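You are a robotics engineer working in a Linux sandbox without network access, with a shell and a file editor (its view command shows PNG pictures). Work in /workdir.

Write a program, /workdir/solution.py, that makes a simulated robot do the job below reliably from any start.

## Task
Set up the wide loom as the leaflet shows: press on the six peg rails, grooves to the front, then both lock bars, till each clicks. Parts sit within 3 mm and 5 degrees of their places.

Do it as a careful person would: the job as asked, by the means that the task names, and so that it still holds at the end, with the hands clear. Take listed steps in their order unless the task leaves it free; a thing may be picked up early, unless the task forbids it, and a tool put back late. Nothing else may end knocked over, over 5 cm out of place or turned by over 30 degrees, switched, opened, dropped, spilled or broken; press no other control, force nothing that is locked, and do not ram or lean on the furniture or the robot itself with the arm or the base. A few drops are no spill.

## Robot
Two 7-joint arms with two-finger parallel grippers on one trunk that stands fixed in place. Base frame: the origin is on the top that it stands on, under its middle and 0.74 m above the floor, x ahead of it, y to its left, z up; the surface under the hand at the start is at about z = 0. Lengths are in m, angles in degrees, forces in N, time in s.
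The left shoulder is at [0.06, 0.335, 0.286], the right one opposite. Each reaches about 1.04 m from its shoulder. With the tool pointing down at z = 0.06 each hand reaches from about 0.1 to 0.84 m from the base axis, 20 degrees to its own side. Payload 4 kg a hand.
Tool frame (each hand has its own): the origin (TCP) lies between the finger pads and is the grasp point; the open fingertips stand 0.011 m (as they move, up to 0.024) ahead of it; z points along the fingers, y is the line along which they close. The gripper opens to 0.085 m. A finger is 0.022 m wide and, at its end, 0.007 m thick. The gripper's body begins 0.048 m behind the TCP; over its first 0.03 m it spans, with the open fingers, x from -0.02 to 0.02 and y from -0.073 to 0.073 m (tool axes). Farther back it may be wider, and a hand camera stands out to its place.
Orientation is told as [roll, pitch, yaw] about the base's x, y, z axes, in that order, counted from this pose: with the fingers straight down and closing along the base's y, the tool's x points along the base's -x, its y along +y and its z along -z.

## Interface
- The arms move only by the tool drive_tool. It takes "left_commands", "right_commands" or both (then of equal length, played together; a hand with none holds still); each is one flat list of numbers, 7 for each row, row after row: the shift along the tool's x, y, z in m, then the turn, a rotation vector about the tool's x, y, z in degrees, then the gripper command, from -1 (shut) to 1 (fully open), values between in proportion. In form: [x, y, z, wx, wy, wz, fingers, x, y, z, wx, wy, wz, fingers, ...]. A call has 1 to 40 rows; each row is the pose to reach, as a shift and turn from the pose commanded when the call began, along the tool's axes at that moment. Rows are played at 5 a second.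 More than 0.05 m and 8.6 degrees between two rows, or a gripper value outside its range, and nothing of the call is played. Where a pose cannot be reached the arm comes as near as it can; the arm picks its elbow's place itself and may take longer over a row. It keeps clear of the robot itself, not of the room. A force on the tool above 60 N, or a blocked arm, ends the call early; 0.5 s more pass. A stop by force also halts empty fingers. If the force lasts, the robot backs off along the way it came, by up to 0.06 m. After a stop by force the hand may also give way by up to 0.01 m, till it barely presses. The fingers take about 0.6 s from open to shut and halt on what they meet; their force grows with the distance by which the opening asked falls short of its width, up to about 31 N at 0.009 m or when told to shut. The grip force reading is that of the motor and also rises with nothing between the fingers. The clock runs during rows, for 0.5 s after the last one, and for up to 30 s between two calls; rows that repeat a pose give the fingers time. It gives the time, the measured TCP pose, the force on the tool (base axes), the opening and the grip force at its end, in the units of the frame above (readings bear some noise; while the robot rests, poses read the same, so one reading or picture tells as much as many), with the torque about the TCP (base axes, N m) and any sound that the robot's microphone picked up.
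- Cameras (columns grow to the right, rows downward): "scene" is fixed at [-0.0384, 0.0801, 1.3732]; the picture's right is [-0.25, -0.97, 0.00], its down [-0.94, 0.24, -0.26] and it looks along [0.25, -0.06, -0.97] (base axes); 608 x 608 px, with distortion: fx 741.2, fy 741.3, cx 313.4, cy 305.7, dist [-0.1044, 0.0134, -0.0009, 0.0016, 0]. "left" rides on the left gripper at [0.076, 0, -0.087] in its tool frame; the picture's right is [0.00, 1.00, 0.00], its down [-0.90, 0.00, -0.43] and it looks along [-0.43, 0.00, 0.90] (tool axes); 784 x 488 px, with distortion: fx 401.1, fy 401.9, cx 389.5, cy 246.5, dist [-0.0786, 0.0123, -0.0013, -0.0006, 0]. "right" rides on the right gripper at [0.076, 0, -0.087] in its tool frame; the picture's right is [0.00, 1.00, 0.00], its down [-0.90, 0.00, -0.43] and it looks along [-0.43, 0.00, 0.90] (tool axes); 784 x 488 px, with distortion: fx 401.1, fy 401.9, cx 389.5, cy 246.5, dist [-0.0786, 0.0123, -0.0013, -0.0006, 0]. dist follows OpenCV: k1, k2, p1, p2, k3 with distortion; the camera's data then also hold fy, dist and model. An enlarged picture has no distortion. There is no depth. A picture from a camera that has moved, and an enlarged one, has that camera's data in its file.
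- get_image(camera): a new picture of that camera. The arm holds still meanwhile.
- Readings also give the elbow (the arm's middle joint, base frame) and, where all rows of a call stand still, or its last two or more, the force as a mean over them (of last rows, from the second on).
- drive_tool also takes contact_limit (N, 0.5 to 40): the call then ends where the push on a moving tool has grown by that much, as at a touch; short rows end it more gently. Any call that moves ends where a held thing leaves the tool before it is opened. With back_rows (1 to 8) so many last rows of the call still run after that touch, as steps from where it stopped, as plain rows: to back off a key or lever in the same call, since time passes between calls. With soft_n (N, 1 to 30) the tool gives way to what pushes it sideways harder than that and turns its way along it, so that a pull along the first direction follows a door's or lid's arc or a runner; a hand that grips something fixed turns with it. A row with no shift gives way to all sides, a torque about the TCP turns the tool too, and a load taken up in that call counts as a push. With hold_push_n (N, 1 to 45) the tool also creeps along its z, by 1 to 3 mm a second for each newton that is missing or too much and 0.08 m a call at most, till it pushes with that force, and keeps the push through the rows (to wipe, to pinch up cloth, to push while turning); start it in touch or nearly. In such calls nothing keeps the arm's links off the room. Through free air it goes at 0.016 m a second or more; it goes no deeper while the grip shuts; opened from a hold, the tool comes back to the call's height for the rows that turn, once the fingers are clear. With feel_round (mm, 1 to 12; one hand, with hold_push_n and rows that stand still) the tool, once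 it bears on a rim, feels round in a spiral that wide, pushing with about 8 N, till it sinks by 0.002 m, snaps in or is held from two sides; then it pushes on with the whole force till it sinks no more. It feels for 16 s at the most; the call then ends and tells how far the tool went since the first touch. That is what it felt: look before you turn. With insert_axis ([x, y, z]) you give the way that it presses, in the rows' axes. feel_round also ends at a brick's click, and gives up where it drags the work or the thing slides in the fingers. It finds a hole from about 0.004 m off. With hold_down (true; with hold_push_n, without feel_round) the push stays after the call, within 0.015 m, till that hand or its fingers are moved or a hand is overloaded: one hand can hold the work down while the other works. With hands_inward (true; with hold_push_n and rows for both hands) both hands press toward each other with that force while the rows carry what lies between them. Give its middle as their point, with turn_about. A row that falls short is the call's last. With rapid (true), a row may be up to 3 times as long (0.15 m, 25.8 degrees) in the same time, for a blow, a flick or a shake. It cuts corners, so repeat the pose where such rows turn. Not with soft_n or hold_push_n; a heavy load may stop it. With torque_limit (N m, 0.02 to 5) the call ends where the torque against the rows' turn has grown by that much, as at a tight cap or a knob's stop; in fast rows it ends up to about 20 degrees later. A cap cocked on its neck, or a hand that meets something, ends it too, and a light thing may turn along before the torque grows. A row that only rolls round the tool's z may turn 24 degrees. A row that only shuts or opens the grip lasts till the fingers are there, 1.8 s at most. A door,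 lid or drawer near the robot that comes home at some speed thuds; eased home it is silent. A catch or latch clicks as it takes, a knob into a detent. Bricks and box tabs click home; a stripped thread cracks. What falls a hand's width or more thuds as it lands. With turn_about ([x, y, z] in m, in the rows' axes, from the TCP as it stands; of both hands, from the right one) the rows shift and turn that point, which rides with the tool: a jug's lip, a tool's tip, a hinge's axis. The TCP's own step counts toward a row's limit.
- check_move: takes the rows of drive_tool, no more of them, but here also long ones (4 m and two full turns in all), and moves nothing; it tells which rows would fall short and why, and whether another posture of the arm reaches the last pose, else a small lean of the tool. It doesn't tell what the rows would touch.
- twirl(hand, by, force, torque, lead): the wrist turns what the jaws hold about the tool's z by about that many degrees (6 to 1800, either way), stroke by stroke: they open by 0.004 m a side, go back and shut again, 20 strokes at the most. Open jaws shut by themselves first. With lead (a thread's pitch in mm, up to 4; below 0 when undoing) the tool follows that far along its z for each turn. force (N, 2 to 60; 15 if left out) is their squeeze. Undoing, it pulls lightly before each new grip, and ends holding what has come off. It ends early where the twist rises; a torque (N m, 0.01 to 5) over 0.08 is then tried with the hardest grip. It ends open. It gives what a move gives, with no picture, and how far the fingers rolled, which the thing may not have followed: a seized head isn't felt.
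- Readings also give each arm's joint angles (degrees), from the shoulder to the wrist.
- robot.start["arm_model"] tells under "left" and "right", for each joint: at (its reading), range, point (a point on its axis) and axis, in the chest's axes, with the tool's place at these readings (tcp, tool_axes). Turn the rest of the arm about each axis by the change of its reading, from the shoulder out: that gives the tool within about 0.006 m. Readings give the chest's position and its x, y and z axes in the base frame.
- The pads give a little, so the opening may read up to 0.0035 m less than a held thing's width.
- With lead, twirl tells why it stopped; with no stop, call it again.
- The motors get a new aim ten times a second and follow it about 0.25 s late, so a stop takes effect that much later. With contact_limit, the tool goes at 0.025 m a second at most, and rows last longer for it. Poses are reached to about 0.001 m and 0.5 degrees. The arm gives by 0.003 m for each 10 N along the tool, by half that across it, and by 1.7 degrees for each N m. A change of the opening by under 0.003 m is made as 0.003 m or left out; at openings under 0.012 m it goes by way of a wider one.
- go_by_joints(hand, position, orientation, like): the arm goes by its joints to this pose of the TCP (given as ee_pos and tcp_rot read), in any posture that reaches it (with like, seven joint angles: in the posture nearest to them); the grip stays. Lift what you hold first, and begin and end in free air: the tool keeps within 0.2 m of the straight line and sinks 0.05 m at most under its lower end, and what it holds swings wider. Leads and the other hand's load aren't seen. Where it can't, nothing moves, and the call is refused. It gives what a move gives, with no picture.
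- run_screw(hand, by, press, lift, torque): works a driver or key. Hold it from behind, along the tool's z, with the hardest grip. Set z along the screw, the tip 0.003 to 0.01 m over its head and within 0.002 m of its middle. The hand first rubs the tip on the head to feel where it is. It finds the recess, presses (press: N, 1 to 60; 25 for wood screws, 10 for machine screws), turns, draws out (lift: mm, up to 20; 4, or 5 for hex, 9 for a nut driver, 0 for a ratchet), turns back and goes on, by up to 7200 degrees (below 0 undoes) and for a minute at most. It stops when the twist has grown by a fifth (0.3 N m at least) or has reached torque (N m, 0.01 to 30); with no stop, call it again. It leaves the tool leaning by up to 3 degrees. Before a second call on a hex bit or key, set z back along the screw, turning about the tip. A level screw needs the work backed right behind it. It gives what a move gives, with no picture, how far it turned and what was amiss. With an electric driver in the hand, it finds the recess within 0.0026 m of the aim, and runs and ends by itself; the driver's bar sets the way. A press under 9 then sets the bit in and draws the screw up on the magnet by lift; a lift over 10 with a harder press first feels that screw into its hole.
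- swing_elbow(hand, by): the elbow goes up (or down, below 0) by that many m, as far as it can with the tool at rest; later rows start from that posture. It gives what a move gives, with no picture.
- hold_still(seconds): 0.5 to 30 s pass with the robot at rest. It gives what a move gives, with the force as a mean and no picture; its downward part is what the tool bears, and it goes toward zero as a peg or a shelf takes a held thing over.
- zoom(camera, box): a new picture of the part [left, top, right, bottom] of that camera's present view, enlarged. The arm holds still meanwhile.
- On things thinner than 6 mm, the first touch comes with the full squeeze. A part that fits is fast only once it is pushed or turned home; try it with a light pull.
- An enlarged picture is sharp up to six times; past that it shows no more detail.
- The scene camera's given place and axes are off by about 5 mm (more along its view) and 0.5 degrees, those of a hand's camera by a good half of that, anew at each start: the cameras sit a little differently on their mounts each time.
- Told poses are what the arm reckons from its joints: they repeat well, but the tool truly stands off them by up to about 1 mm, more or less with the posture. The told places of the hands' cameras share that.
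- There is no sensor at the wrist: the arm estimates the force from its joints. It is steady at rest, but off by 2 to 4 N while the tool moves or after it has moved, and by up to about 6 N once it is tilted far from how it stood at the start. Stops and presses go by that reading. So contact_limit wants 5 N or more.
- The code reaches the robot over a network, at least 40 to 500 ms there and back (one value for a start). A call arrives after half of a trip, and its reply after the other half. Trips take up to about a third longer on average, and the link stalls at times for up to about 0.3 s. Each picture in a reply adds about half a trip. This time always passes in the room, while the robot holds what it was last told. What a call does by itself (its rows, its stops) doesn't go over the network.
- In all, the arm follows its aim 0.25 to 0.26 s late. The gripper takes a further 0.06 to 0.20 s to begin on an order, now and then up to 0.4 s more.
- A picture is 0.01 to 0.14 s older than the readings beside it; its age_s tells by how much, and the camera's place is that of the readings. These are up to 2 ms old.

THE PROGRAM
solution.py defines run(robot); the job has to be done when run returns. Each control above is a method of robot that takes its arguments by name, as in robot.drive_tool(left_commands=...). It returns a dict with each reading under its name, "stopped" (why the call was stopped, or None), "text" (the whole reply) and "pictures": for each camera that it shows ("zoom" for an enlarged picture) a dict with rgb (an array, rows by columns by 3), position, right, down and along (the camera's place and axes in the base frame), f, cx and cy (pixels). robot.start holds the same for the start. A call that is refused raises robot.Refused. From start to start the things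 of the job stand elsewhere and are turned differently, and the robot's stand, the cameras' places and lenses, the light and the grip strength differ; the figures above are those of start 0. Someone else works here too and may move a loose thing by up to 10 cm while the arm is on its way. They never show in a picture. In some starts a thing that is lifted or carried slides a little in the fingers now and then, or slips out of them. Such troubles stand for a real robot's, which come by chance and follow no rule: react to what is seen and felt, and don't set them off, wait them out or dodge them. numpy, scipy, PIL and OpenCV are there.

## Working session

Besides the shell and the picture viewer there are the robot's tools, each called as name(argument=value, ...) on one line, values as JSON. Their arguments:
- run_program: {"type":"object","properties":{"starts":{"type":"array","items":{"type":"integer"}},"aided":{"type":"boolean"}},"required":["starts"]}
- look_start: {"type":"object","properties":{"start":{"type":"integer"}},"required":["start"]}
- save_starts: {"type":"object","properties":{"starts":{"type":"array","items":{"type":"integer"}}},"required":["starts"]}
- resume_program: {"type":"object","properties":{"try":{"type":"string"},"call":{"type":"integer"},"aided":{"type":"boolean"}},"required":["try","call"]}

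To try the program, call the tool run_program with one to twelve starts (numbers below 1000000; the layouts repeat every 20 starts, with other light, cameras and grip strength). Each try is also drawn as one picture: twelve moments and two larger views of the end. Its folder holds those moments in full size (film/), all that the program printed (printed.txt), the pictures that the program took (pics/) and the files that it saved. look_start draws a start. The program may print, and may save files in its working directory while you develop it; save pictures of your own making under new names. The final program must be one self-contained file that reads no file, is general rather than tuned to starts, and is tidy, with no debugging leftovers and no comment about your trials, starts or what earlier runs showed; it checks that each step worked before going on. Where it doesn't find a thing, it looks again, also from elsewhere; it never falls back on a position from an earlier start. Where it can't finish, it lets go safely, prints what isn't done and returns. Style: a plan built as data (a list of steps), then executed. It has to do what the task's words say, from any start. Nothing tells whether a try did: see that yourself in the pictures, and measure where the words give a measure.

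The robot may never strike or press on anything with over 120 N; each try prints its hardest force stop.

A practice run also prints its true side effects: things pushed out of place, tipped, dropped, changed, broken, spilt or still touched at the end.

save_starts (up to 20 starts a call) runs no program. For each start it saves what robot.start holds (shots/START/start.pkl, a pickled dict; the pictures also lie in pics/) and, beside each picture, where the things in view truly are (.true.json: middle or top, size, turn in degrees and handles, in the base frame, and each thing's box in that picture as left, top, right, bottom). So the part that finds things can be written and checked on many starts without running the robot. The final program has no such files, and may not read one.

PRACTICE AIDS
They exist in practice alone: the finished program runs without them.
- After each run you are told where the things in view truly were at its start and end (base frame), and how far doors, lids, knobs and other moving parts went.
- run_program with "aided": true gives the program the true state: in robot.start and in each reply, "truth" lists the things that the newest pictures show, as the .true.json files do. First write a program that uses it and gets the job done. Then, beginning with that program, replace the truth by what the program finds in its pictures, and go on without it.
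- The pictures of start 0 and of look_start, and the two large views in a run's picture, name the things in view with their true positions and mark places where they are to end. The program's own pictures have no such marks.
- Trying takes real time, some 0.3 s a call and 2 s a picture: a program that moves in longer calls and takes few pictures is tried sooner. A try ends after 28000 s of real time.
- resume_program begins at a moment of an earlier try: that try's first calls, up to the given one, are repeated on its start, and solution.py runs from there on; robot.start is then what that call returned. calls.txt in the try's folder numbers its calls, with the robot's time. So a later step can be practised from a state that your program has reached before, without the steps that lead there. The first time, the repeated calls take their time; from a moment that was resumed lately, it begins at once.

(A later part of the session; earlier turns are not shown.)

```bash
cd /workdir && ls && wc -l src/*.py dev/*.py && cat build.sh && cat src/a_geometry.py
```

```text
build.sh
dev
pics
runs
shots
solution.py
src
src_v1
src_v2
src_v3
start0
v
   237 src/a_geometry.py
   218 src/b_vision.py
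   156 src/c_find.py
   337 src/d_arm.py
   122 src/e_plan.py
   562 src/f_job.py
    25 dev/base.py
    24 dev/cam.py
    30 dev/dbg.py
    10 dev/ed.py
    56 dev/exp1.py
    35 dev/exp_ik.py
    22 dev/exp_wiggle.py
    13 dev/kin.py
    46 dev/log.py
    19 dev/m1.py
    80 dev/m2.py
    80 dev/m3.py
    12 dev/m4.py
    72 dev/m5.py
    75 dev/plan.py
     8 dev/sheet.py
  1421 dev/sol_ctx3.py
    13 dev/t1.py
    15 dev/t2.py
    15 dev/t3.py
    30 dev/t4.py
    13 dev/t5.py
    26 dev/t6.py
    18 dev/t7.py
    20 dev/t8.py
    65 dev/vis0.py
  3875 total
#!/bin/bash
cd /workdir; cat src/a_geometry.py src/b_vision.py src/c_find.py src/d_arm.py src/e_plan.py src/f_job.py dev/log.py > solution.py; python3 -c "import solution"
"""Set up the wide loom: press three pink rails, three blue rails and two lock bars onto the plate.

Every part is located by fitting its known outline to the hand cameras' pictures.  Lengths are
in metres, except where a shape is given in millimetres.
"""
import copy
import functools
import itertools
from dataclasses import dataclass

import cv2
import numpy as np
from scipy.ndimage import maximum_filter1d
from scipy.optimize import least_squares
from scipy.spatial.transform import Rotation

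MM = 0.001
UP = np.array([0.0, 0.0, 1.0])


# ---------------------------------------------------------------- rigid motions

def rigid(rotation=np.eye(3), position=(0, 0, 0)):
    pose = np.eye(4)
    pose[:3, :3], pose[:3, 3] = rotation, position
    return pose


def shift(x=0.0, y=0.0, z=0.0):
    return rigid(position=(x, y, z))


def turn(axis, degrees):
    return rigid(Rotation.from_euler(axis, degrees, degrees=True).as_matrix())


def from_twist(twist):
    return rigid(Rotation.from_rotvec(twist[3:]).as_matrix(), twist[:3])


def to_twist(pose):
    return np.r_[pose[:3, 3], Rotation.from_matrix(pose[:3, :3]).as_rotvec()]


def inverse(pose):
    return rigid(pose[:3, :3].T, -pose[:3, :3].T @ pose[:3, 3])


def apply(pose, points):
    return np.asarray(points, float) @ pose[:3, :3].T + pose[:3, 3]


def heading(vector):
    return np.degrees(np.arctan2(vector[1], vector[0]))


def wrap(degrees):
    return (degrees + 180.0) % 360.0 - 180.0


def tilt(pose):
    """Angle between a thing's own up and the vertical, in degrees."""
    return np.degrees(np.arccos(np.clip(pose[2, 2], -1, 1)))


def levelled(pose):
    """The level frame at a pose whose y keeps the pose's heading."""
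    return shift(*pose[:3, 3]) @ turn("z", heading(pose[:3, 1]) - 90)


def spread(shifts_mm, turns_deg):
    """Expected error of a pose along and about the axes of its level frame."""
    return np.r_[np.multiply(shifts_mm, MM), np.radians(turns_deg)]


FINGERS_DOWN = turn("y", 180)


def pointing_down(position, yaw):
    return shift(*position) @ turn("z", yaw) @ FINGERS_DOWN


# ---------------------------------------------------------------- the kit
# Plate frame: on its top face, x to the right, y to the back (the way the printed arrows point).
# Part frame: under its middle, y along it, z up; a rail's grooves face -y.

@dataclass
class Solid:
    """A convex piece of a shape.  It hides pieces of the same or a lower layer."""
    colour: str
    corners: np.ndarray
    layer: int = 2
    weight: float = 1.0


def block(xs, ys, zs):
    return np.array(list(itertools.product(xs, ys, zs)), float) * MM


def bevelled(xs, ys, zs, bevel):
    x, y, z = ((low + bevel, high - bevel) for low, high in (xs, ys, zs))
    return np.vstack([block(xs, y, z), block(x, ys, z), block(x, y, zs)])


def column(x, y, rings, arc=(0, 330), sides=12):
    """Corners of a round piece from its (radius, height) rings."""
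    a = np.radians(np.linspace(*arc, sides))
    return np.vstack([np.c_[x + r * np.cos(a), y + r * np.sin(a), np.full(sides, z)]
                      for r, z in rings]) * MM


def moved(shape, pose):
    return [Solid(s.colour, apply(pose, s.corners), s.layer, s.weight) for s in shape]


def pieces(shape, pose):
    return [apply(pose, solid.corners) for solid in shape]


PLATE_TOP = 0.016
LEVELS = (0.0, 0.008, PLATE_TOP)    # table, parts boards, plate
STUDS = {"pink": (-50, 40), "blue": (-30, 50)}
LANES = [(-75 + 30 * i, ("pink", "blue")[i % 2]) for i in range(6)]
POSTS = [(x, y) for x in (-94, 94) for y in (-83, 83)]
PLATE_CORNERS = block((-110, 110), (-100, 100), (0,))
END_FOR_END = turn("z", 180)


@dataclass
class Kind:
    """One sort of part: how it looks, the room that it takes and where it is gripped."""
    shape: list
    hulls: list         # boxes round it, as corners
    length: float
    width: float
    height: float
    grip_width: float   # upright grip: width, height of the fingertips, places along it
    grip_floor: float
    grip_places: tuple
    side_grips: list    # lengthwise grips for standing it up: (middle, width)
    hover: float        # height over its seat at which it clears the studs or posts
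    press_place: float  # where along it a push from above bears evenly
    has_front: bool

    def points(self):
        """Points all over its boxes."""
        return np.vstack([block(*(np.linspace(low, high, count) / MM
                                  for low, high, count in zip(hull.min(0), hull.max(0), (2, 30, 2))))
                          for hull in self.hulls])


def rail_kind(colour, pegs):
    shape = [Solid(colour, bevelled((-6, 6), ys, (0, height), 0.5))
             for ys, height in (((-89, -73), 4), ((-75, 75), 9), ((73, 89), 4))]
    for y in pegs:
        for rings in ([(3.2, 9), (3.2, 23)], [(4, 20.9), (4, 22.5)]):
            shape.append(Solid(colour, column(0, y, rings, (-30, 210), 9)))
    hulls = [block((-6, 6), (-75, 75), (0, 9)), block((-6, 6), (-89, 89), (0, 4)),
             block((-4, 4), (pegs[0] - 4, pegs[-1] + 4), (9, 23))]
    side_grips = [(end * (pegs[-1] - span / 2) * MM, (span + 8) * MM) for span in (40, 20) for end in (-1, 1)]
    return Kind(shape, hulls, 0.178, 0.012, 0.023, 0.012, 0.0013, (0.018, 0.032, 0.004, 0.046),
                side_grips, 0.010, np.mean(STUDS[colour]) * MM, True)


def bar_kind():
    shape = [Solid("purple", bevelled((-7, 7), (-102, 102), (0, 11), 0.4), 3),
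             Solid("purple", bevelled((-4.7, 4.7), (-20, 20), (9, 26.2), 1.4), 3)]
    hulls = [block((-7, 7), (-102, 102), (0, 11)), block((-5, 5), (-20, 20), (11, 26))]
    return Kind(shape, hulls, 0.204, 0.014, 0.026, 0.010, 0.0128, (0.017, 0.022), [(0.0, 0.040)], 0.019, 0.0, False)


def plate_shape():
    shape = [Solid("mint", bevelled((-109.8, 109.8), (-99.8, 99.8), (-16, 0), 1.8), 0, 0.4)]
    for x, colour in LANES:
        arrow = np.array([[x - 4.75, -5.9, 0], [x + 4.75, -5.9, 0], [x, 8.1, 0]]) * MM
        shape.append(Solid(colour, arrow, 1, 1.5))
        shape += [Solid("grey", column(x, y, [(2.65, 0), (2.65, 4), (1.7, 5)]), 1, 0.4)
                  for y in STUDS[colour]]
    return shape + [Solid("grey", column(x, y, [(3.1, 0), (3.1, 15.8), (2.1, 16.8)]), 1, 0.4) for x, y in POSTS]


KINDS = {"pink": rail_kind("pink", range(-60, 61, 20)), "blue": rail_kind("blue", range(-50, 51, 20)),
         "purple": bar_kind()}
PLATE = plate_shape()
PLATE_HULLS = ([block((-110, 110), (-100, 100), (-16, 0))]
               + [block((x - 3, x + 3), (y - 3, y + 3), (0, 17)) for x, y in POSTS]
               + [block((x - 2.5, x + 2.5), (y - 2.5, y + 2.5), (0, 5)) for x, colour in LANES for y in STUDS[colour]])
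OVER_PLATE = block((-110, 110), (-100, 100), (-2, 60))
TABLE_HULL = block((-2000, 2000), (-2000, 2000), (-100, 0))
BOARD_HULL = block((-110, 110), (-130, 130), (-8, 0))
SNAG_HULL = block((-25, 25), (-100, 100), (-50, 0))
BOARD = [Solid("wood", BOARD_HULL, 0)]


@dataclass(eq=False)
class Seat:
    """A part's place on the plate."""
    name: str
    colour: str
    pose: np.ndarray


@dataclass(eq=False)
class Part:
    """A loose part and where it was seen last."""
    colour: str
    pose: np.ndarray
    stray: bool = False     # turned up after the parts were counted
    snag: float = None      # height at which the fingers met something beside it

    @property
    def kind(self):
        return KINDS[self.colour]

    @property
    def points(self):
        return apply(self.pose, self.kind.points)

    @property
    def lowest(self):
        return self.points[:, 2].min()

    @property
    def roll(self):
        """Its turn about its own length, from upright."""
        return -np.degrees(np.arctan2(self.pose[2, 0], self.pose[2, 2]))

    @property
    def side(self):
        """The nearest roll at which it has a side on top."""
        return 90 * round(self.roll / 90)


SEATS = [Seat(f"{colour} rail in lane {i + 1}", colour, shift(x=x * MM)) for i, (x, colour) in enumerate(LANES)]
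SEATS += [Seat(f"{end} lock bar", "purple", shift(0, y, 0.004) @ turn("z", 90))
          for end, y in (("front", -0.083), ("back", 0.083))]
```

```bash
cd /workdir && cat src/d_arm.py
```

```text
# ---------------------------------------------------------------- the arms

MIN_STRETCH, MAX_STRETCH = 0.255, 0.715     # shoulder to wrist
LEAST_SHOULDER_LEAN = np.radians(8)         # with the upper arm nearer to upright, the posture flips
MOST_SWING = 60.0                           # of the third joint, which reads 0 with the elbow at its top
MOST_RESET = 100.0                          # of any joint while the tool is to stay where it is
ARM_RADIUS = 0.08
TRUNK_FRONT = 0.15
FULL_OPENING = 0.085
PRESS_STEP = 0.002
LIGHT_PUSH = 14.0
HAND_CAMERA = block((60, 100), (-25, 25), (-110, -70))
HAND_BULK = np.vstack([HAND_CAMERA, block((-20, 20), (-73, 0, 73), (-48, -78)),
                       column(0, 0, [(42, -80), (48, -160), (52, -310)])])


def hand_points(opening):
    """Points on and in the gripper, in the tool frame."""
    tip, inner = fingertip_reach(opening) / MM, opening / 2 / MM
    fingers = [block(np.linspace(-11, 11, 5), side * np.linspace(inner, inner + thickness, 3), (tip - back,))
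               for side in (-1, 1) for back, thickness in ((0, 7.5), (6, 8), (12, 9.5), (20, 13), (30, 17), (42, 24))]
    return np.vstack(fingers + [HAND_BULK])


class Trouble(Exception):
    """Something did not work out; the hand is to let go, look and try again."""


@dataclass
class Room:
    """What both arms share: the bounds to keep and what has been heard and felt."""
    front: float = 0.45         # foot of the leaflet that leans back behind the parts
    right: float = -0.48
    clicks: int = 0             # parts that clicked home, less those that popped out again
    lost_at: np.ndarray = None  # where a part was last let go or lost

    def past_front(self, points):
        return (points[:, 0] - self.front - 0.5 * points[:, 2]).max()

    def holds(self, points):
        return self.past_front(points) < 0.01 and points[:, 1].min() > self.right

    def parking(self, side):
        return np.array([0.30, 0.68, 0.22] if side > 0 else [0.40, max(self.right + 0.13, -0.52), 0.22])


class Chain:
    """Kinematics of one arm, with its elbow kept up."""

    def __init__(self, model, chest):
        self.zero = np.array(model["at"], float)
        self.limits = np.array(model["range"], float)
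        self.points = apply(chest, model["point"])
        axes = np.array(model["axis"], float) @ chest[:3, :3].T
        self.axes = axes / np.linalg.norm(axes, axis=1)[:, None]
        self.tool = chest @ rigid(Rotation.from_matrix(np.array(model["tool_axes"]).T).as_matrix(), model["tcp"])
        self.shoulder = np.r_[self.points[0, :2], self.points[1, 2]]
        self.upper_arm, self.forearm = np.linalg.norm(self.points[[3, 5]] - self.points[[1, 3]], axis=1)
        self.wrist = apply(inverse(self.tool), self.points[5])
        self.roll_sense = np.sign(self.axes[6] @ -self.tool[:3, 2])

    def forward(self, angles):
        """Tool pose, joint points and joint axes at some joint angles."""
        turns = Rotation.from_rotvec(self.axes * np.radians(angles - self.zero)[:, None]).as_matrix()
        rotation, offset, points, axes = np.eye(3), np.zeros(3), [], []
        for point, axis, about in zip(self.points, self.axes, turns):
            points.append(rotation @ point + offset)
            axes.append(rotation @ axis)
            rotation = rotation @ about
            offset = points[-1] - rotation @ point
        return rigid(rotation, offset) @ self.tool, np.array(points), np.array(axes)

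    def reach(self, pose):
        """The way from the shoulder to the wrist."""
        return apply(pose, self.wrist) - self.shoulder

    def cramp(self, pose):
        """How far the wrist is inside the zone round the shoulder in which the arm folds up or flips."""
        reach = self.reach(pose)
        out, up = self.upper_arm * np.sin(LEAST_SHOULDER_LEAN), self.upper_arm * np.cos(LEAST_SHOULDER_LEAN)
        folded = np.sqrt(max(MIN_STRETCH ** 2 - reach[2] ** 2, 0))
        upright = out + np.sqrt(max(self.forearm ** 2 - (reach[2] - up) ** 2, 0))
        return max(max(folded, upright) - np.linalg.norm(reach[:2]), 0)

    def correction(self, angles, pose, free=1.0):
        """The least change of the free joints that leads toward a tool pose."""
        tool, points, axes = self.forward(angles)
        error = np.r_[pose[:3, 3] - tool[:3, 3], to_twist(pose @ inverse(tool))[3:]]
        slopes = np.c_[np.cross(axes, tool[:3, 3] - points), axes].T * free
        step = np.degrees(slopes.T @ np.linalg.solve(slopes @ slopes.T + 1e-5 * np.eye(6), error))
        return step / max(1.0, np.abs(step).max() / 25)

    def solve(self, pose):
        """Joint angles for a tool pose with the elbow at its top, or None."""
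        reach = self.reach(pose)
        if not MIN_STRETCH < np.linalg.norm(reach) < MAX_STRETCH:
            return None
        angles = np.array([heading(reach) * np.sign(self.axes[0, 2]), 30, 0, 105, 0, 50, 0])
        angles[6] = -self.roll_sense * heading((inverse(self.forward(angles)[0]) @ pose)[:3, 0])
        for _ in range(25):
            step = self.correction(angles, pose, np.arange(7) != 2)
            angles = wrap(angles + step)
            if np.abs(step).max() < 0.1:
                if abs(angles[4]) > 110:
                    angles[4:] = wrap(angles[4:] * [1, -1, 1] + [180, 0, 180])
                return angles
        return None


class Arm:
    """One arm with its gripper and hand camera."""

    def __init__(self, robot, name, room):
        self.robot, self.name, self.room = robot, name, room
        self.side = 1 if name == "left" else -1
        start = robot.start
        chest = rigid(np.array(start["chest axes"], float).T, start["chest position"])
        self.chain = Chain(start["arm_model"][name], chest)
        self.gains = white_balance(start["pictures"][name]["rgb"])
        self.mount_error = np.eye(4)
        self.asked_opening = FULL_OPENING
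        self.load = None    # the part in the fingers, posed in the tool frame
        self.parked = False
        self.shunned = []   # tool poses at which something went wrong
        self.read(start)

    def read(self, reply):
        rotation = Rotation.from_euler("xyz", reply[f"{self.name}_tcp_rot"], degrees=True).as_matrix()
        self.pose = rigid(rotation, reply[f"{self.name}_ee_pos"]) @ FINGERS_DOWN
        self.angles = np.array(reply[f"{self.name}_joint angles"], float)
        self.force = np.array(reply[f"{self.name}_ft_force"], float)
        self.opening = reply[f"{self.name}_gripper_width"]
        heard = str(reply.get("heard") or "")
        self.room.clicks += ("snap" in heard or "click" in heard) - ("pop" in heard)
        return reply

    def look(self):
        picture = self.robot.get_image(camera=self.name)["pictures"][self.name]
        return View(picture, self.gains, self.mount_error).without_fingers(self.pose, self.opening)

    def margins(self, angles):
        """By how much a posture keeps off the joints' ends, a far swing of the elbow, the side wall and the trunk."""
        elbow, wrist = self.chain.forward(angles)[1][[3, 5]]
        low, high = self.chain.limits.T
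        return np.r_[angles - low - 3, high - 3 - angles, MOST_SWING - abs(angles[2]),
                     min(elbow[1], wrist[1]) - ARM_RADIUS - self.room.right, wrist[0] - TRUNK_FRONT]

    def posture(self, pose):
        """Joint angles for a tool pose; None where the arm cannot or must not go."""
        near_other = np.linalg.norm(pose[:2, 3] - self.room.parking(-self.side)[:2]) < 0.24
        angles = self.chain.solve(pose) if self.room.holds(apply(pose, HAND_BULK)) and not near_other else None
        return angles if angles is not None and abs(angles[5]) > 10 and self.margins(angles).min() > 0 else None

    def strain(self, pose):
        """How awkward a tool pose is; infinite where there is no posture for it."""
        angles = self.posture(pose)
        if angles is None:
            return np.inf
        stretch, bend = np.linalg.norm(self.chain.reach(pose)), abs(angles[5])
        offs = (to_twist(inverse(pose) @ other) / spread([30, 30, 80], [20, 20, 20]) for other in self.shunned)
        return (3 * (angles[6] / 170) ** 6 + 40 * max(0.275 - stretch, 0) + 10 * max(stretch - 0.6, 0)
                + 0.05 * max(22 - bend, 0) + 0.05 * max(bend - 100, 0) + 0.7 * (angles[5] < 0)
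                + 60 * self.chain.cramp(pose) + sum(2.5 * np.exp(-off @ off) for off in offs))

    def foresee(self, poses):
        """The postures along some poses, as far as the elbow and the joints stay in bounds.

        The robot reaches each pose by the least change of its joints, so its elbow wanders on the way.
        """
        postures, angles, least = [], self.angles, np.minimum(self.margins(self.angles), 0)
        for pose in poses:
            for _ in range(3):
                angles = angles + self.chain.correction(angles, pose)
            if (self.margins(angles) < least).any():
                break
            postures.append(angles)
        return postures

    def halts(self, start, goal):
        """How often the elbow has to be brought back on the way between two poses; infinite if there is no way."""
        stand_in, postures = copy.copy(self), []
        for count in range(3):
            stand_in.pose, stand_in.angles = start, self.posture(start)
            if stand_in.angles is None or postures and np.abs(stand_in.angles - postures[-1]).max() > MOST_RESET:
                break
            poses = stand_in.line(goal, 0.05)
            postures = stand_in.foresee(poses)
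            if len(postures) == len(poses):
                return count
            start = poses[len(postures) - 1] if postures else start
        return np.inf

    def play(self, poses, opening=None, **options):
        """Drive through closely spaced tool poses in one call; returns why it stopped early, if it did."""
        if opening is not None:
            self.asked_opening = opening
        fingers = float(np.clip(2 * self.asked_opening / FULL_OPENING - 1, -1, 1))
        rows = []
        for pose in poses:
            twist = to_twist(inverse(self.pose) @ pose)
            rows += [*map(float, twist[:3]), *map(float, np.degrees(twist[3:])), fingers]
        self.parked = False
        try:
            stopped = self.read(self.robot.drive_tool(**{f"{self.name}_commands": rows}, **options))["stopped"]
        except self.robot.Refused as refusal:
            raise Trouble(f"a move of the {self.name} arm was refused: {refusal}")
        if self.load is not None and ("left the tool" in (stopped or "") or self.opening < 0.0025):
            lost, self.load = self.load, None
            self.room.lost_at = (self.pose @ lost.pose)[:3, 3]
            raise Trouble(f"the {lost.colour} part slipped out of the fingers")
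        return stopped

    def grip(self, opening):
        self.play([self.pose] * 3, opening)

    def straight_way(self, goal, angles, shares):
        """Poses straight toward a goal, turning the way that the wrist allows and bent round the shoulder."""
        start = self.pose
        swing = wrap(heading(goal[:3, 1]) - heading(start[:3, 1]))
        sweep = wrap(heading(self.chain.reach(goal)) - heading(self.chain.reach(start)))
        if angles is not None:
            swing += 360 * round((self.chain.roll_sense * (angles[6] - self.angles[6]) + sweep - swing) / 360)
        rest = to_twist(inverse(turn("z", swing) @ start) @ goal)[3:]
        cramps = [self.chain.cramp(pose) for pose in (start, goal)]
        for share in shares:
            pose = turn("z", share * swing) @ start @ from_twist(np.r_[0, 0, 0, share * rest])
            pose[:3, 3] = (1 - share) * start[:3, 3] + share * goal[:3, 3]
            if abs(sweep) > 5:
                outward = turn("z", heading(self.chain.reach(pose)))[:3, 0]
                pose[:3, 3] += outward * max(self.chain.cramp(pose) - np.interp(share, (0, 1), cramps), 0)
            yield pose

    def joint_way(self, goal, angles, shares):
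        """Poses toward a goal that lead the wrist through its stretched position to its other side."""
        model_error = to_twist(inverse(self.chain.forward(self.angles)[0]) @ self.pose)
        for share in shares:
            pose = self.chain.forward((1 - share) * self.angles + share * angles)[0] @ from_twist((1 - share) * model_error)
            pose[2, 3] = max(pose[2, 3], min(self.pose[2, 3], goal[2, 3]))
            yield pose

    def line(self, goal, step):
        """Evenly spaced poses on the way to a goal, kept away from the leaflet."""
        far = np.abs(to_twist(inverse(self.pose) @ goal) / spread([60, 60, 200], [8, 8, 8])).max() > 1
        angles = self.chain.solve(goal) if far else None
        bends_over = angles is not None and angles[5] * self.angles[5] < 0
        way = list((self.joint_way if bends_over else self.straight_way)(goal, angles, np.linspace(0, 1, 41)))
        bulk = HAND_BULK if self.load is None else np.vstack([HAND_BULK, self.load.points])
        allowed = max(0, *(self.room.past_front(apply(pose, bulk)) for pose in (self.pose, goal)))
        for pose in way:
            pose[0, 3] -= max(self.room.past_front(apply(pose, bulk)) - allowed, 0)
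        twists = np.array([to_twist(inverse(a) @ b) for a, b in zip(way, way[1:])])
        travel, turning = np.linalg.norm(twists[:, :3], axis=1), np.degrees(np.linalg.norm(twists[:, 3:], axis=1))
        rows = np.r_[0, np.cumsum(np.maximum(travel / step + turning / 30, turning / 7.5) + 1e-6)]
        marks = np.interp(np.linspace(0, rows[-1], int(rows[-1]) + 2)[1:-1], rows, np.arange(len(way)))
        return [way[int(mark)] @ from_twist(twists[int(mark)] * (mark % 1)) for mark in marks] + [goal]

    def follow(self, poses, opening=None):
        """Drive along some poses; tells whether the arm got to their end."""
        stopped = self.play([*poses, poses[-1]], opening)
        if stopped:
            self.shunned.append(poses[-1])
            raise Trouble(f"the {self.name} arm was {stopped}")
        off = to_twist(inverse(self.pose) @ poses[-1])
        return np.linalg.norm(off[:3]) < 0.006 and np.linalg.norm(off[3:]) < 0.05

    def move(self, goal, opening=None):
        """Go to a pose in short legs, bringing the elbow back wherever the posture would leave its bounds."""
        for _ in range(4):
            poses = self.line(goal, 0.035)
            while (leg := poses[:len(self.foresee(poses[:14]))]) and self.follow(leg, opening):
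                poses = poses[len(leg):]
            if not poses:
                return
            self.straighten()
        self.shunned.append(goal)
        raise Trouble(f"the {self.name} arm fell short")

    def slide(self, goal, step=0.015):
        """A short, straight move close to things."""
        self.follow(self.line(goal, step))

    def rise_to(self, height, step=0.025):
        if self.pose[2, 3] < height - 0.003:
            self.slide(shift(z=height - self.pose[2, 3]) @ self.pose, step)

    def lower(self, goal):
        """Go down to a pose, stopping at a touch; returns the height that is left."""
        self.play(self.line(goal, 0.005)[:39] + [goal], contact_limit=9)
        return self.pose[2, 3] - goal[2, 3]

    def press(self, height, rub, most):
        """Push straight down, rubbing round while the push is light, up to a click or a force; then ease off."""
        top, rest, clicks = self.pose[2, 3], self.force[2], self.room.clicks
        round_trip = [(rub * np.cos(a), rub * np.sin(a)) for a in np.radians(np.arange(0, 361, 45))] + [(0, 0)] * 2
        asked = height - PRESS_STEP
        stopped = self.play([shift(z=-asked * share) @ self.pose for share in np.linspace(0, 1, 9)[1:]])
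        while not stopped and self.room.clicks <= clicks and self.force[2] - rest < most and asked < height + 0.02:
            places = round_trip if self.force[2] - rest < LIGHT_PUSH else [(0, 0)] * 3
            depths = np.minimum(np.linspace(0.3, 1.3, len(places)), 1) * PRESS_STEP
            stopped = self.play([shift(x, y, -depth) @ self.pose for (x, y), depth in zip(places, depths)])
            asked += PRESS_STEP
            log('press', round((top - self.pose[2, 3] - height) * 1e3, 1), self.force, self.room.clicks)
        ease = asked - (top - self.pose[2, 3]) - 0.0015
        if not stopped and ease > 0:
            self.play([shift(z=ease * share) @ self.pose for share in (0.4, 0.8, 1, 1)])

    def rest_pose(self):
        place = self.room.parking(self.side)
        return pointing_down(place, heading(place - self.chain.shoulder) + 180)

    def straighten(self):
        """Bring the elbow back to its top, with the tool staying about where it is if the arm allows."""
        self.rise_to(0.14)
        for height in (self.pose[2, 3], 0.26):
            self.rise_to(height)
            pose = shift(x=-max(self.room.past_front(apply(self.pose, HAND_BULK)) + 0.02, 0)) @ self.pose
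            angles = self.posture(pose)
            if angles is not None and np.abs(angles - self.angles).max() < MOST_RESET:
                break
        else:
            pose = self.rest_pose()
        orientation = Rotation.from_matrix((pose @ FINGERS_DOWN)[:3, :3]).as_euler("xyz", degrees=True)
        log('straighten', self.name, self.angles, self.pose, pose, self.load is not None)
        try:
            self.read(self.robot.go_by_joints(hand=self.name, position=pose[:3, 3].tolist(),
                                              orientation=orientation.tolist(), like=self.chain.solve(pose).tolist()))
        except self.robot.Refused as refusal:
            print(f"the {self.name} arm keeps its posture: {refusal}")

    def settle_at(self, goal, opening=None):
        """Go to a pose and arrive with the elbow near its top."""
        self.move(goal, opening)
        if abs(self.angles[2]) > 25:
            self.straighten()
            self.move(goal)
```

```bash
cd /workdir && cat src/e_plan.py
```

```text
# ---------------------------------------------------------------- choosing grips

LEANS = (0, 7, -7, 14, -14, 20, -20)
FLIPS = (np.eye(4), END_FOR_END)
STAND_UP_SWING = 60     # past the tipping point, so that the part drops onto its foot
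CARRY_HEIGHT = 0.105    # of a carried part's underside: its ends clear the loom even if it tips in the fingers


@dataclass
class Grip:
    """The tool's pose in a part's frame, the width that is squeezed and the opening to come in with."""
    pose: np.ndarray
    width: float
    opening: float
    cost: float = 0.0
    slack: float = 0.004    # by how much the fingers may close on another width


@dataclass
class Transfer:
    """Which arm takes a part how, and the pose that the part is to get."""
    arm: Arm
    grip: Grip
    goal: np.ndarray
    cost: float


class Boxes:
    """Obstacles, given as pairs of a pose and a box's corners."""

    def __init__(self, boxes):
        self.frames = np.array([inverse(pose)[:3] for pose, _ in boxes])
        self.lows, self.highs = (np.array([end(corners, 0) for _, corners in boxes])[..., None] for end in (np.min, np.max))
        self.top = max(apply(pose, corners)[:, 2].max() for pose, corners in boxes)

    def clearance(self, points, horizon=0.025):
        """Least distance from some points to a box, up to a horizon; below 0 inside."""
        local = self.frames[..., :3] @ points[points[:, 2] < self.top + horizon].T + self.frames[..., 3:]
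        outside = np.maximum(self.lows - local, local - self.highs)
        distances = np.linalg.norm(np.maximum(outside, 0), axis=1) + np.minimum(outside.max(1), 0)
        return distances.min(initial=horizon)


def pinch(frame, floor, width, place, lean):
    """A grip across a frame's x from above, with its camera to the frame's -y and its tips at a height."""
    lowest_corner = 0.011 * abs(np.sin(np.radians(lean)))
    return (frame @ shift(0, -place, floor + lowest_corner) @ turn("x", -lean)
            @ pointing_down((0, 0, fingertip_reach(width)), 90))


def upright_grips(kind):
    """Grips across an upright part, off its middle so that the camera sees its near end."""
    for flip, lean, (rank, place), margin in itertools.product(
            FLIPS, LEANS, enumerate(kind.grip_places), (0.012, 0.006)):
        pose = pinch(np.eye(4), kind.grip_floor, kind.grip_width, place, lean)
        ahead, _, depth = apply(inverse(pose), [0, -kind.length / 2, 0.005])
        out_of_sight = max(ahead - 0.076 - 0.125 * depth, 0)
        yield Grip(flip @ pose, kind.grip_width, kind.grip_width + margin,
                   0.06 * abs(lean) + 1.0 * rank + (margin < 0.01) + 300 * out_of_sight)


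def lengthwise_grips(part):
    """Grips on the pegs or handle of a part that lies on its side, with the camera on their side."""
    kind, up = part.kind, np.sign(part.pose[2, 0])
    axes = np.c_[[0, 0, 1], [0, up, 0], [-up, 0, 0]]
    for rank, (middle, width) in enumerate(kind.side_grips):
        height = fingertip_reach(width) + 0.0013 - kind.width / 2
        foot = kind.hulls[0][:, 2].max()
        yield Grip(rigid(axes, (up * height, middle, foot + 0.0128)), width, width + 0.004, 0.3 * (rank // 2))


def rough_grips(part):
    """Grips across a part on whichever of its sides is uppermost, anywhere along it and at any depth."""
    skew = wrap(part.roll - part.side)
    for flip, place in itertools.product(FLIPS, np.arange(-0.09, 0.091, 0.01)):
        frame = turn("y", -part.side) @ flip
        points = apply(inverse(frame), part.kind.points)
        section = points[np.abs(points[:, 1] + place) < 0.012]
        for rise in (0.0015, 0.0055, 0.0088, 0.0105, 0.0135, 0.0175):
            floor = section[:, 2].min() + rise
            near, held = section[section[:, 2] > floor - 0.001], section[section[:, 2] > floor + 0.003]
            held = held[np.abs(held[:, 1] + place) < 0.007]
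            if not len(held) or np.ptp(held[:, 0]) < max(np.ptp(near[:, 0]) - 0.001, 0.007):
                continue
            width, middle = np.ptp(near[:, 0]), (near[:, 0].min() + near[:, 0].max()) / 2
            for lean, back, margin in itertools.product((0, 10, -10, 20, -20), {0, round(skew / 12) * 12}, (0.012, 0.005)):
                tips = frame @ shift(middle, 0, floor) @ turn("y", -back * flip[0, 0])
                yield Grip(pinch(tips, 0, width, place, lean), width, width + margin,
                           0.06 * abs(lean) + 0.04 * abs(back) + 20 * abs(place - 0.01) + 80 * rise + (margin < 0.01),
                           slack=0.02)


def best_transfer(arms, pose, grips, goals, obstacles, dearest):
    """The cheapest way to take a part from a pose to one of some (pose, cost) goals; None if all are too dear."""
    best, goals = Transfer(None, None, None, dearest), sorted(goals, key=lambda goal: goal[1])
    lifted = shift(z=CARRY_HEIGHT - PLATE_TOP)

    def crowding(tool, opening):
        hand = apply(tool, np.vstack([hand_points(opening), hand_points(opening + 0.003)]))
        gap = obstacles.clearance(np.vstack([hand + rise * UP for rise in (0, 0.008, 0.016, 0.03)]), 0.0008)
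        return 3000 * (0.0008 - gap) + 8000 * max(-gap, 0)

    for grip in sorted(grips, key=lambda g: g.cost):
        if grip.cost >= best.cost:
            break
        start = pose @ grip.pose
        at_start = grip.cost + crowding(start, grip.opening)
        for arm in arms if at_start < best.cost else ():
            taking = at_start + arm.strain(start) + 0.2 * arm.parked + 0.5 * np.linalg.norm(arm.chain.reach(start))
            for goal, cost in goals:
                if taking + cost >= best.cost:
                    break
                total = taking + cost + arm.strain(goal @ grip.pose)
                if total < best.cost:
                    total += crowding(goal @ grip.pose, grip.width + 0.005)
                if total < best.cost:
                    total += 1.5 * arm.halts(lifted @ start, lifted @ goal @ grip.pose)
                if total < best.cost:
                    best = Transfer(arm, grip, goal, total)
    return best if best.arm is not None else None
```

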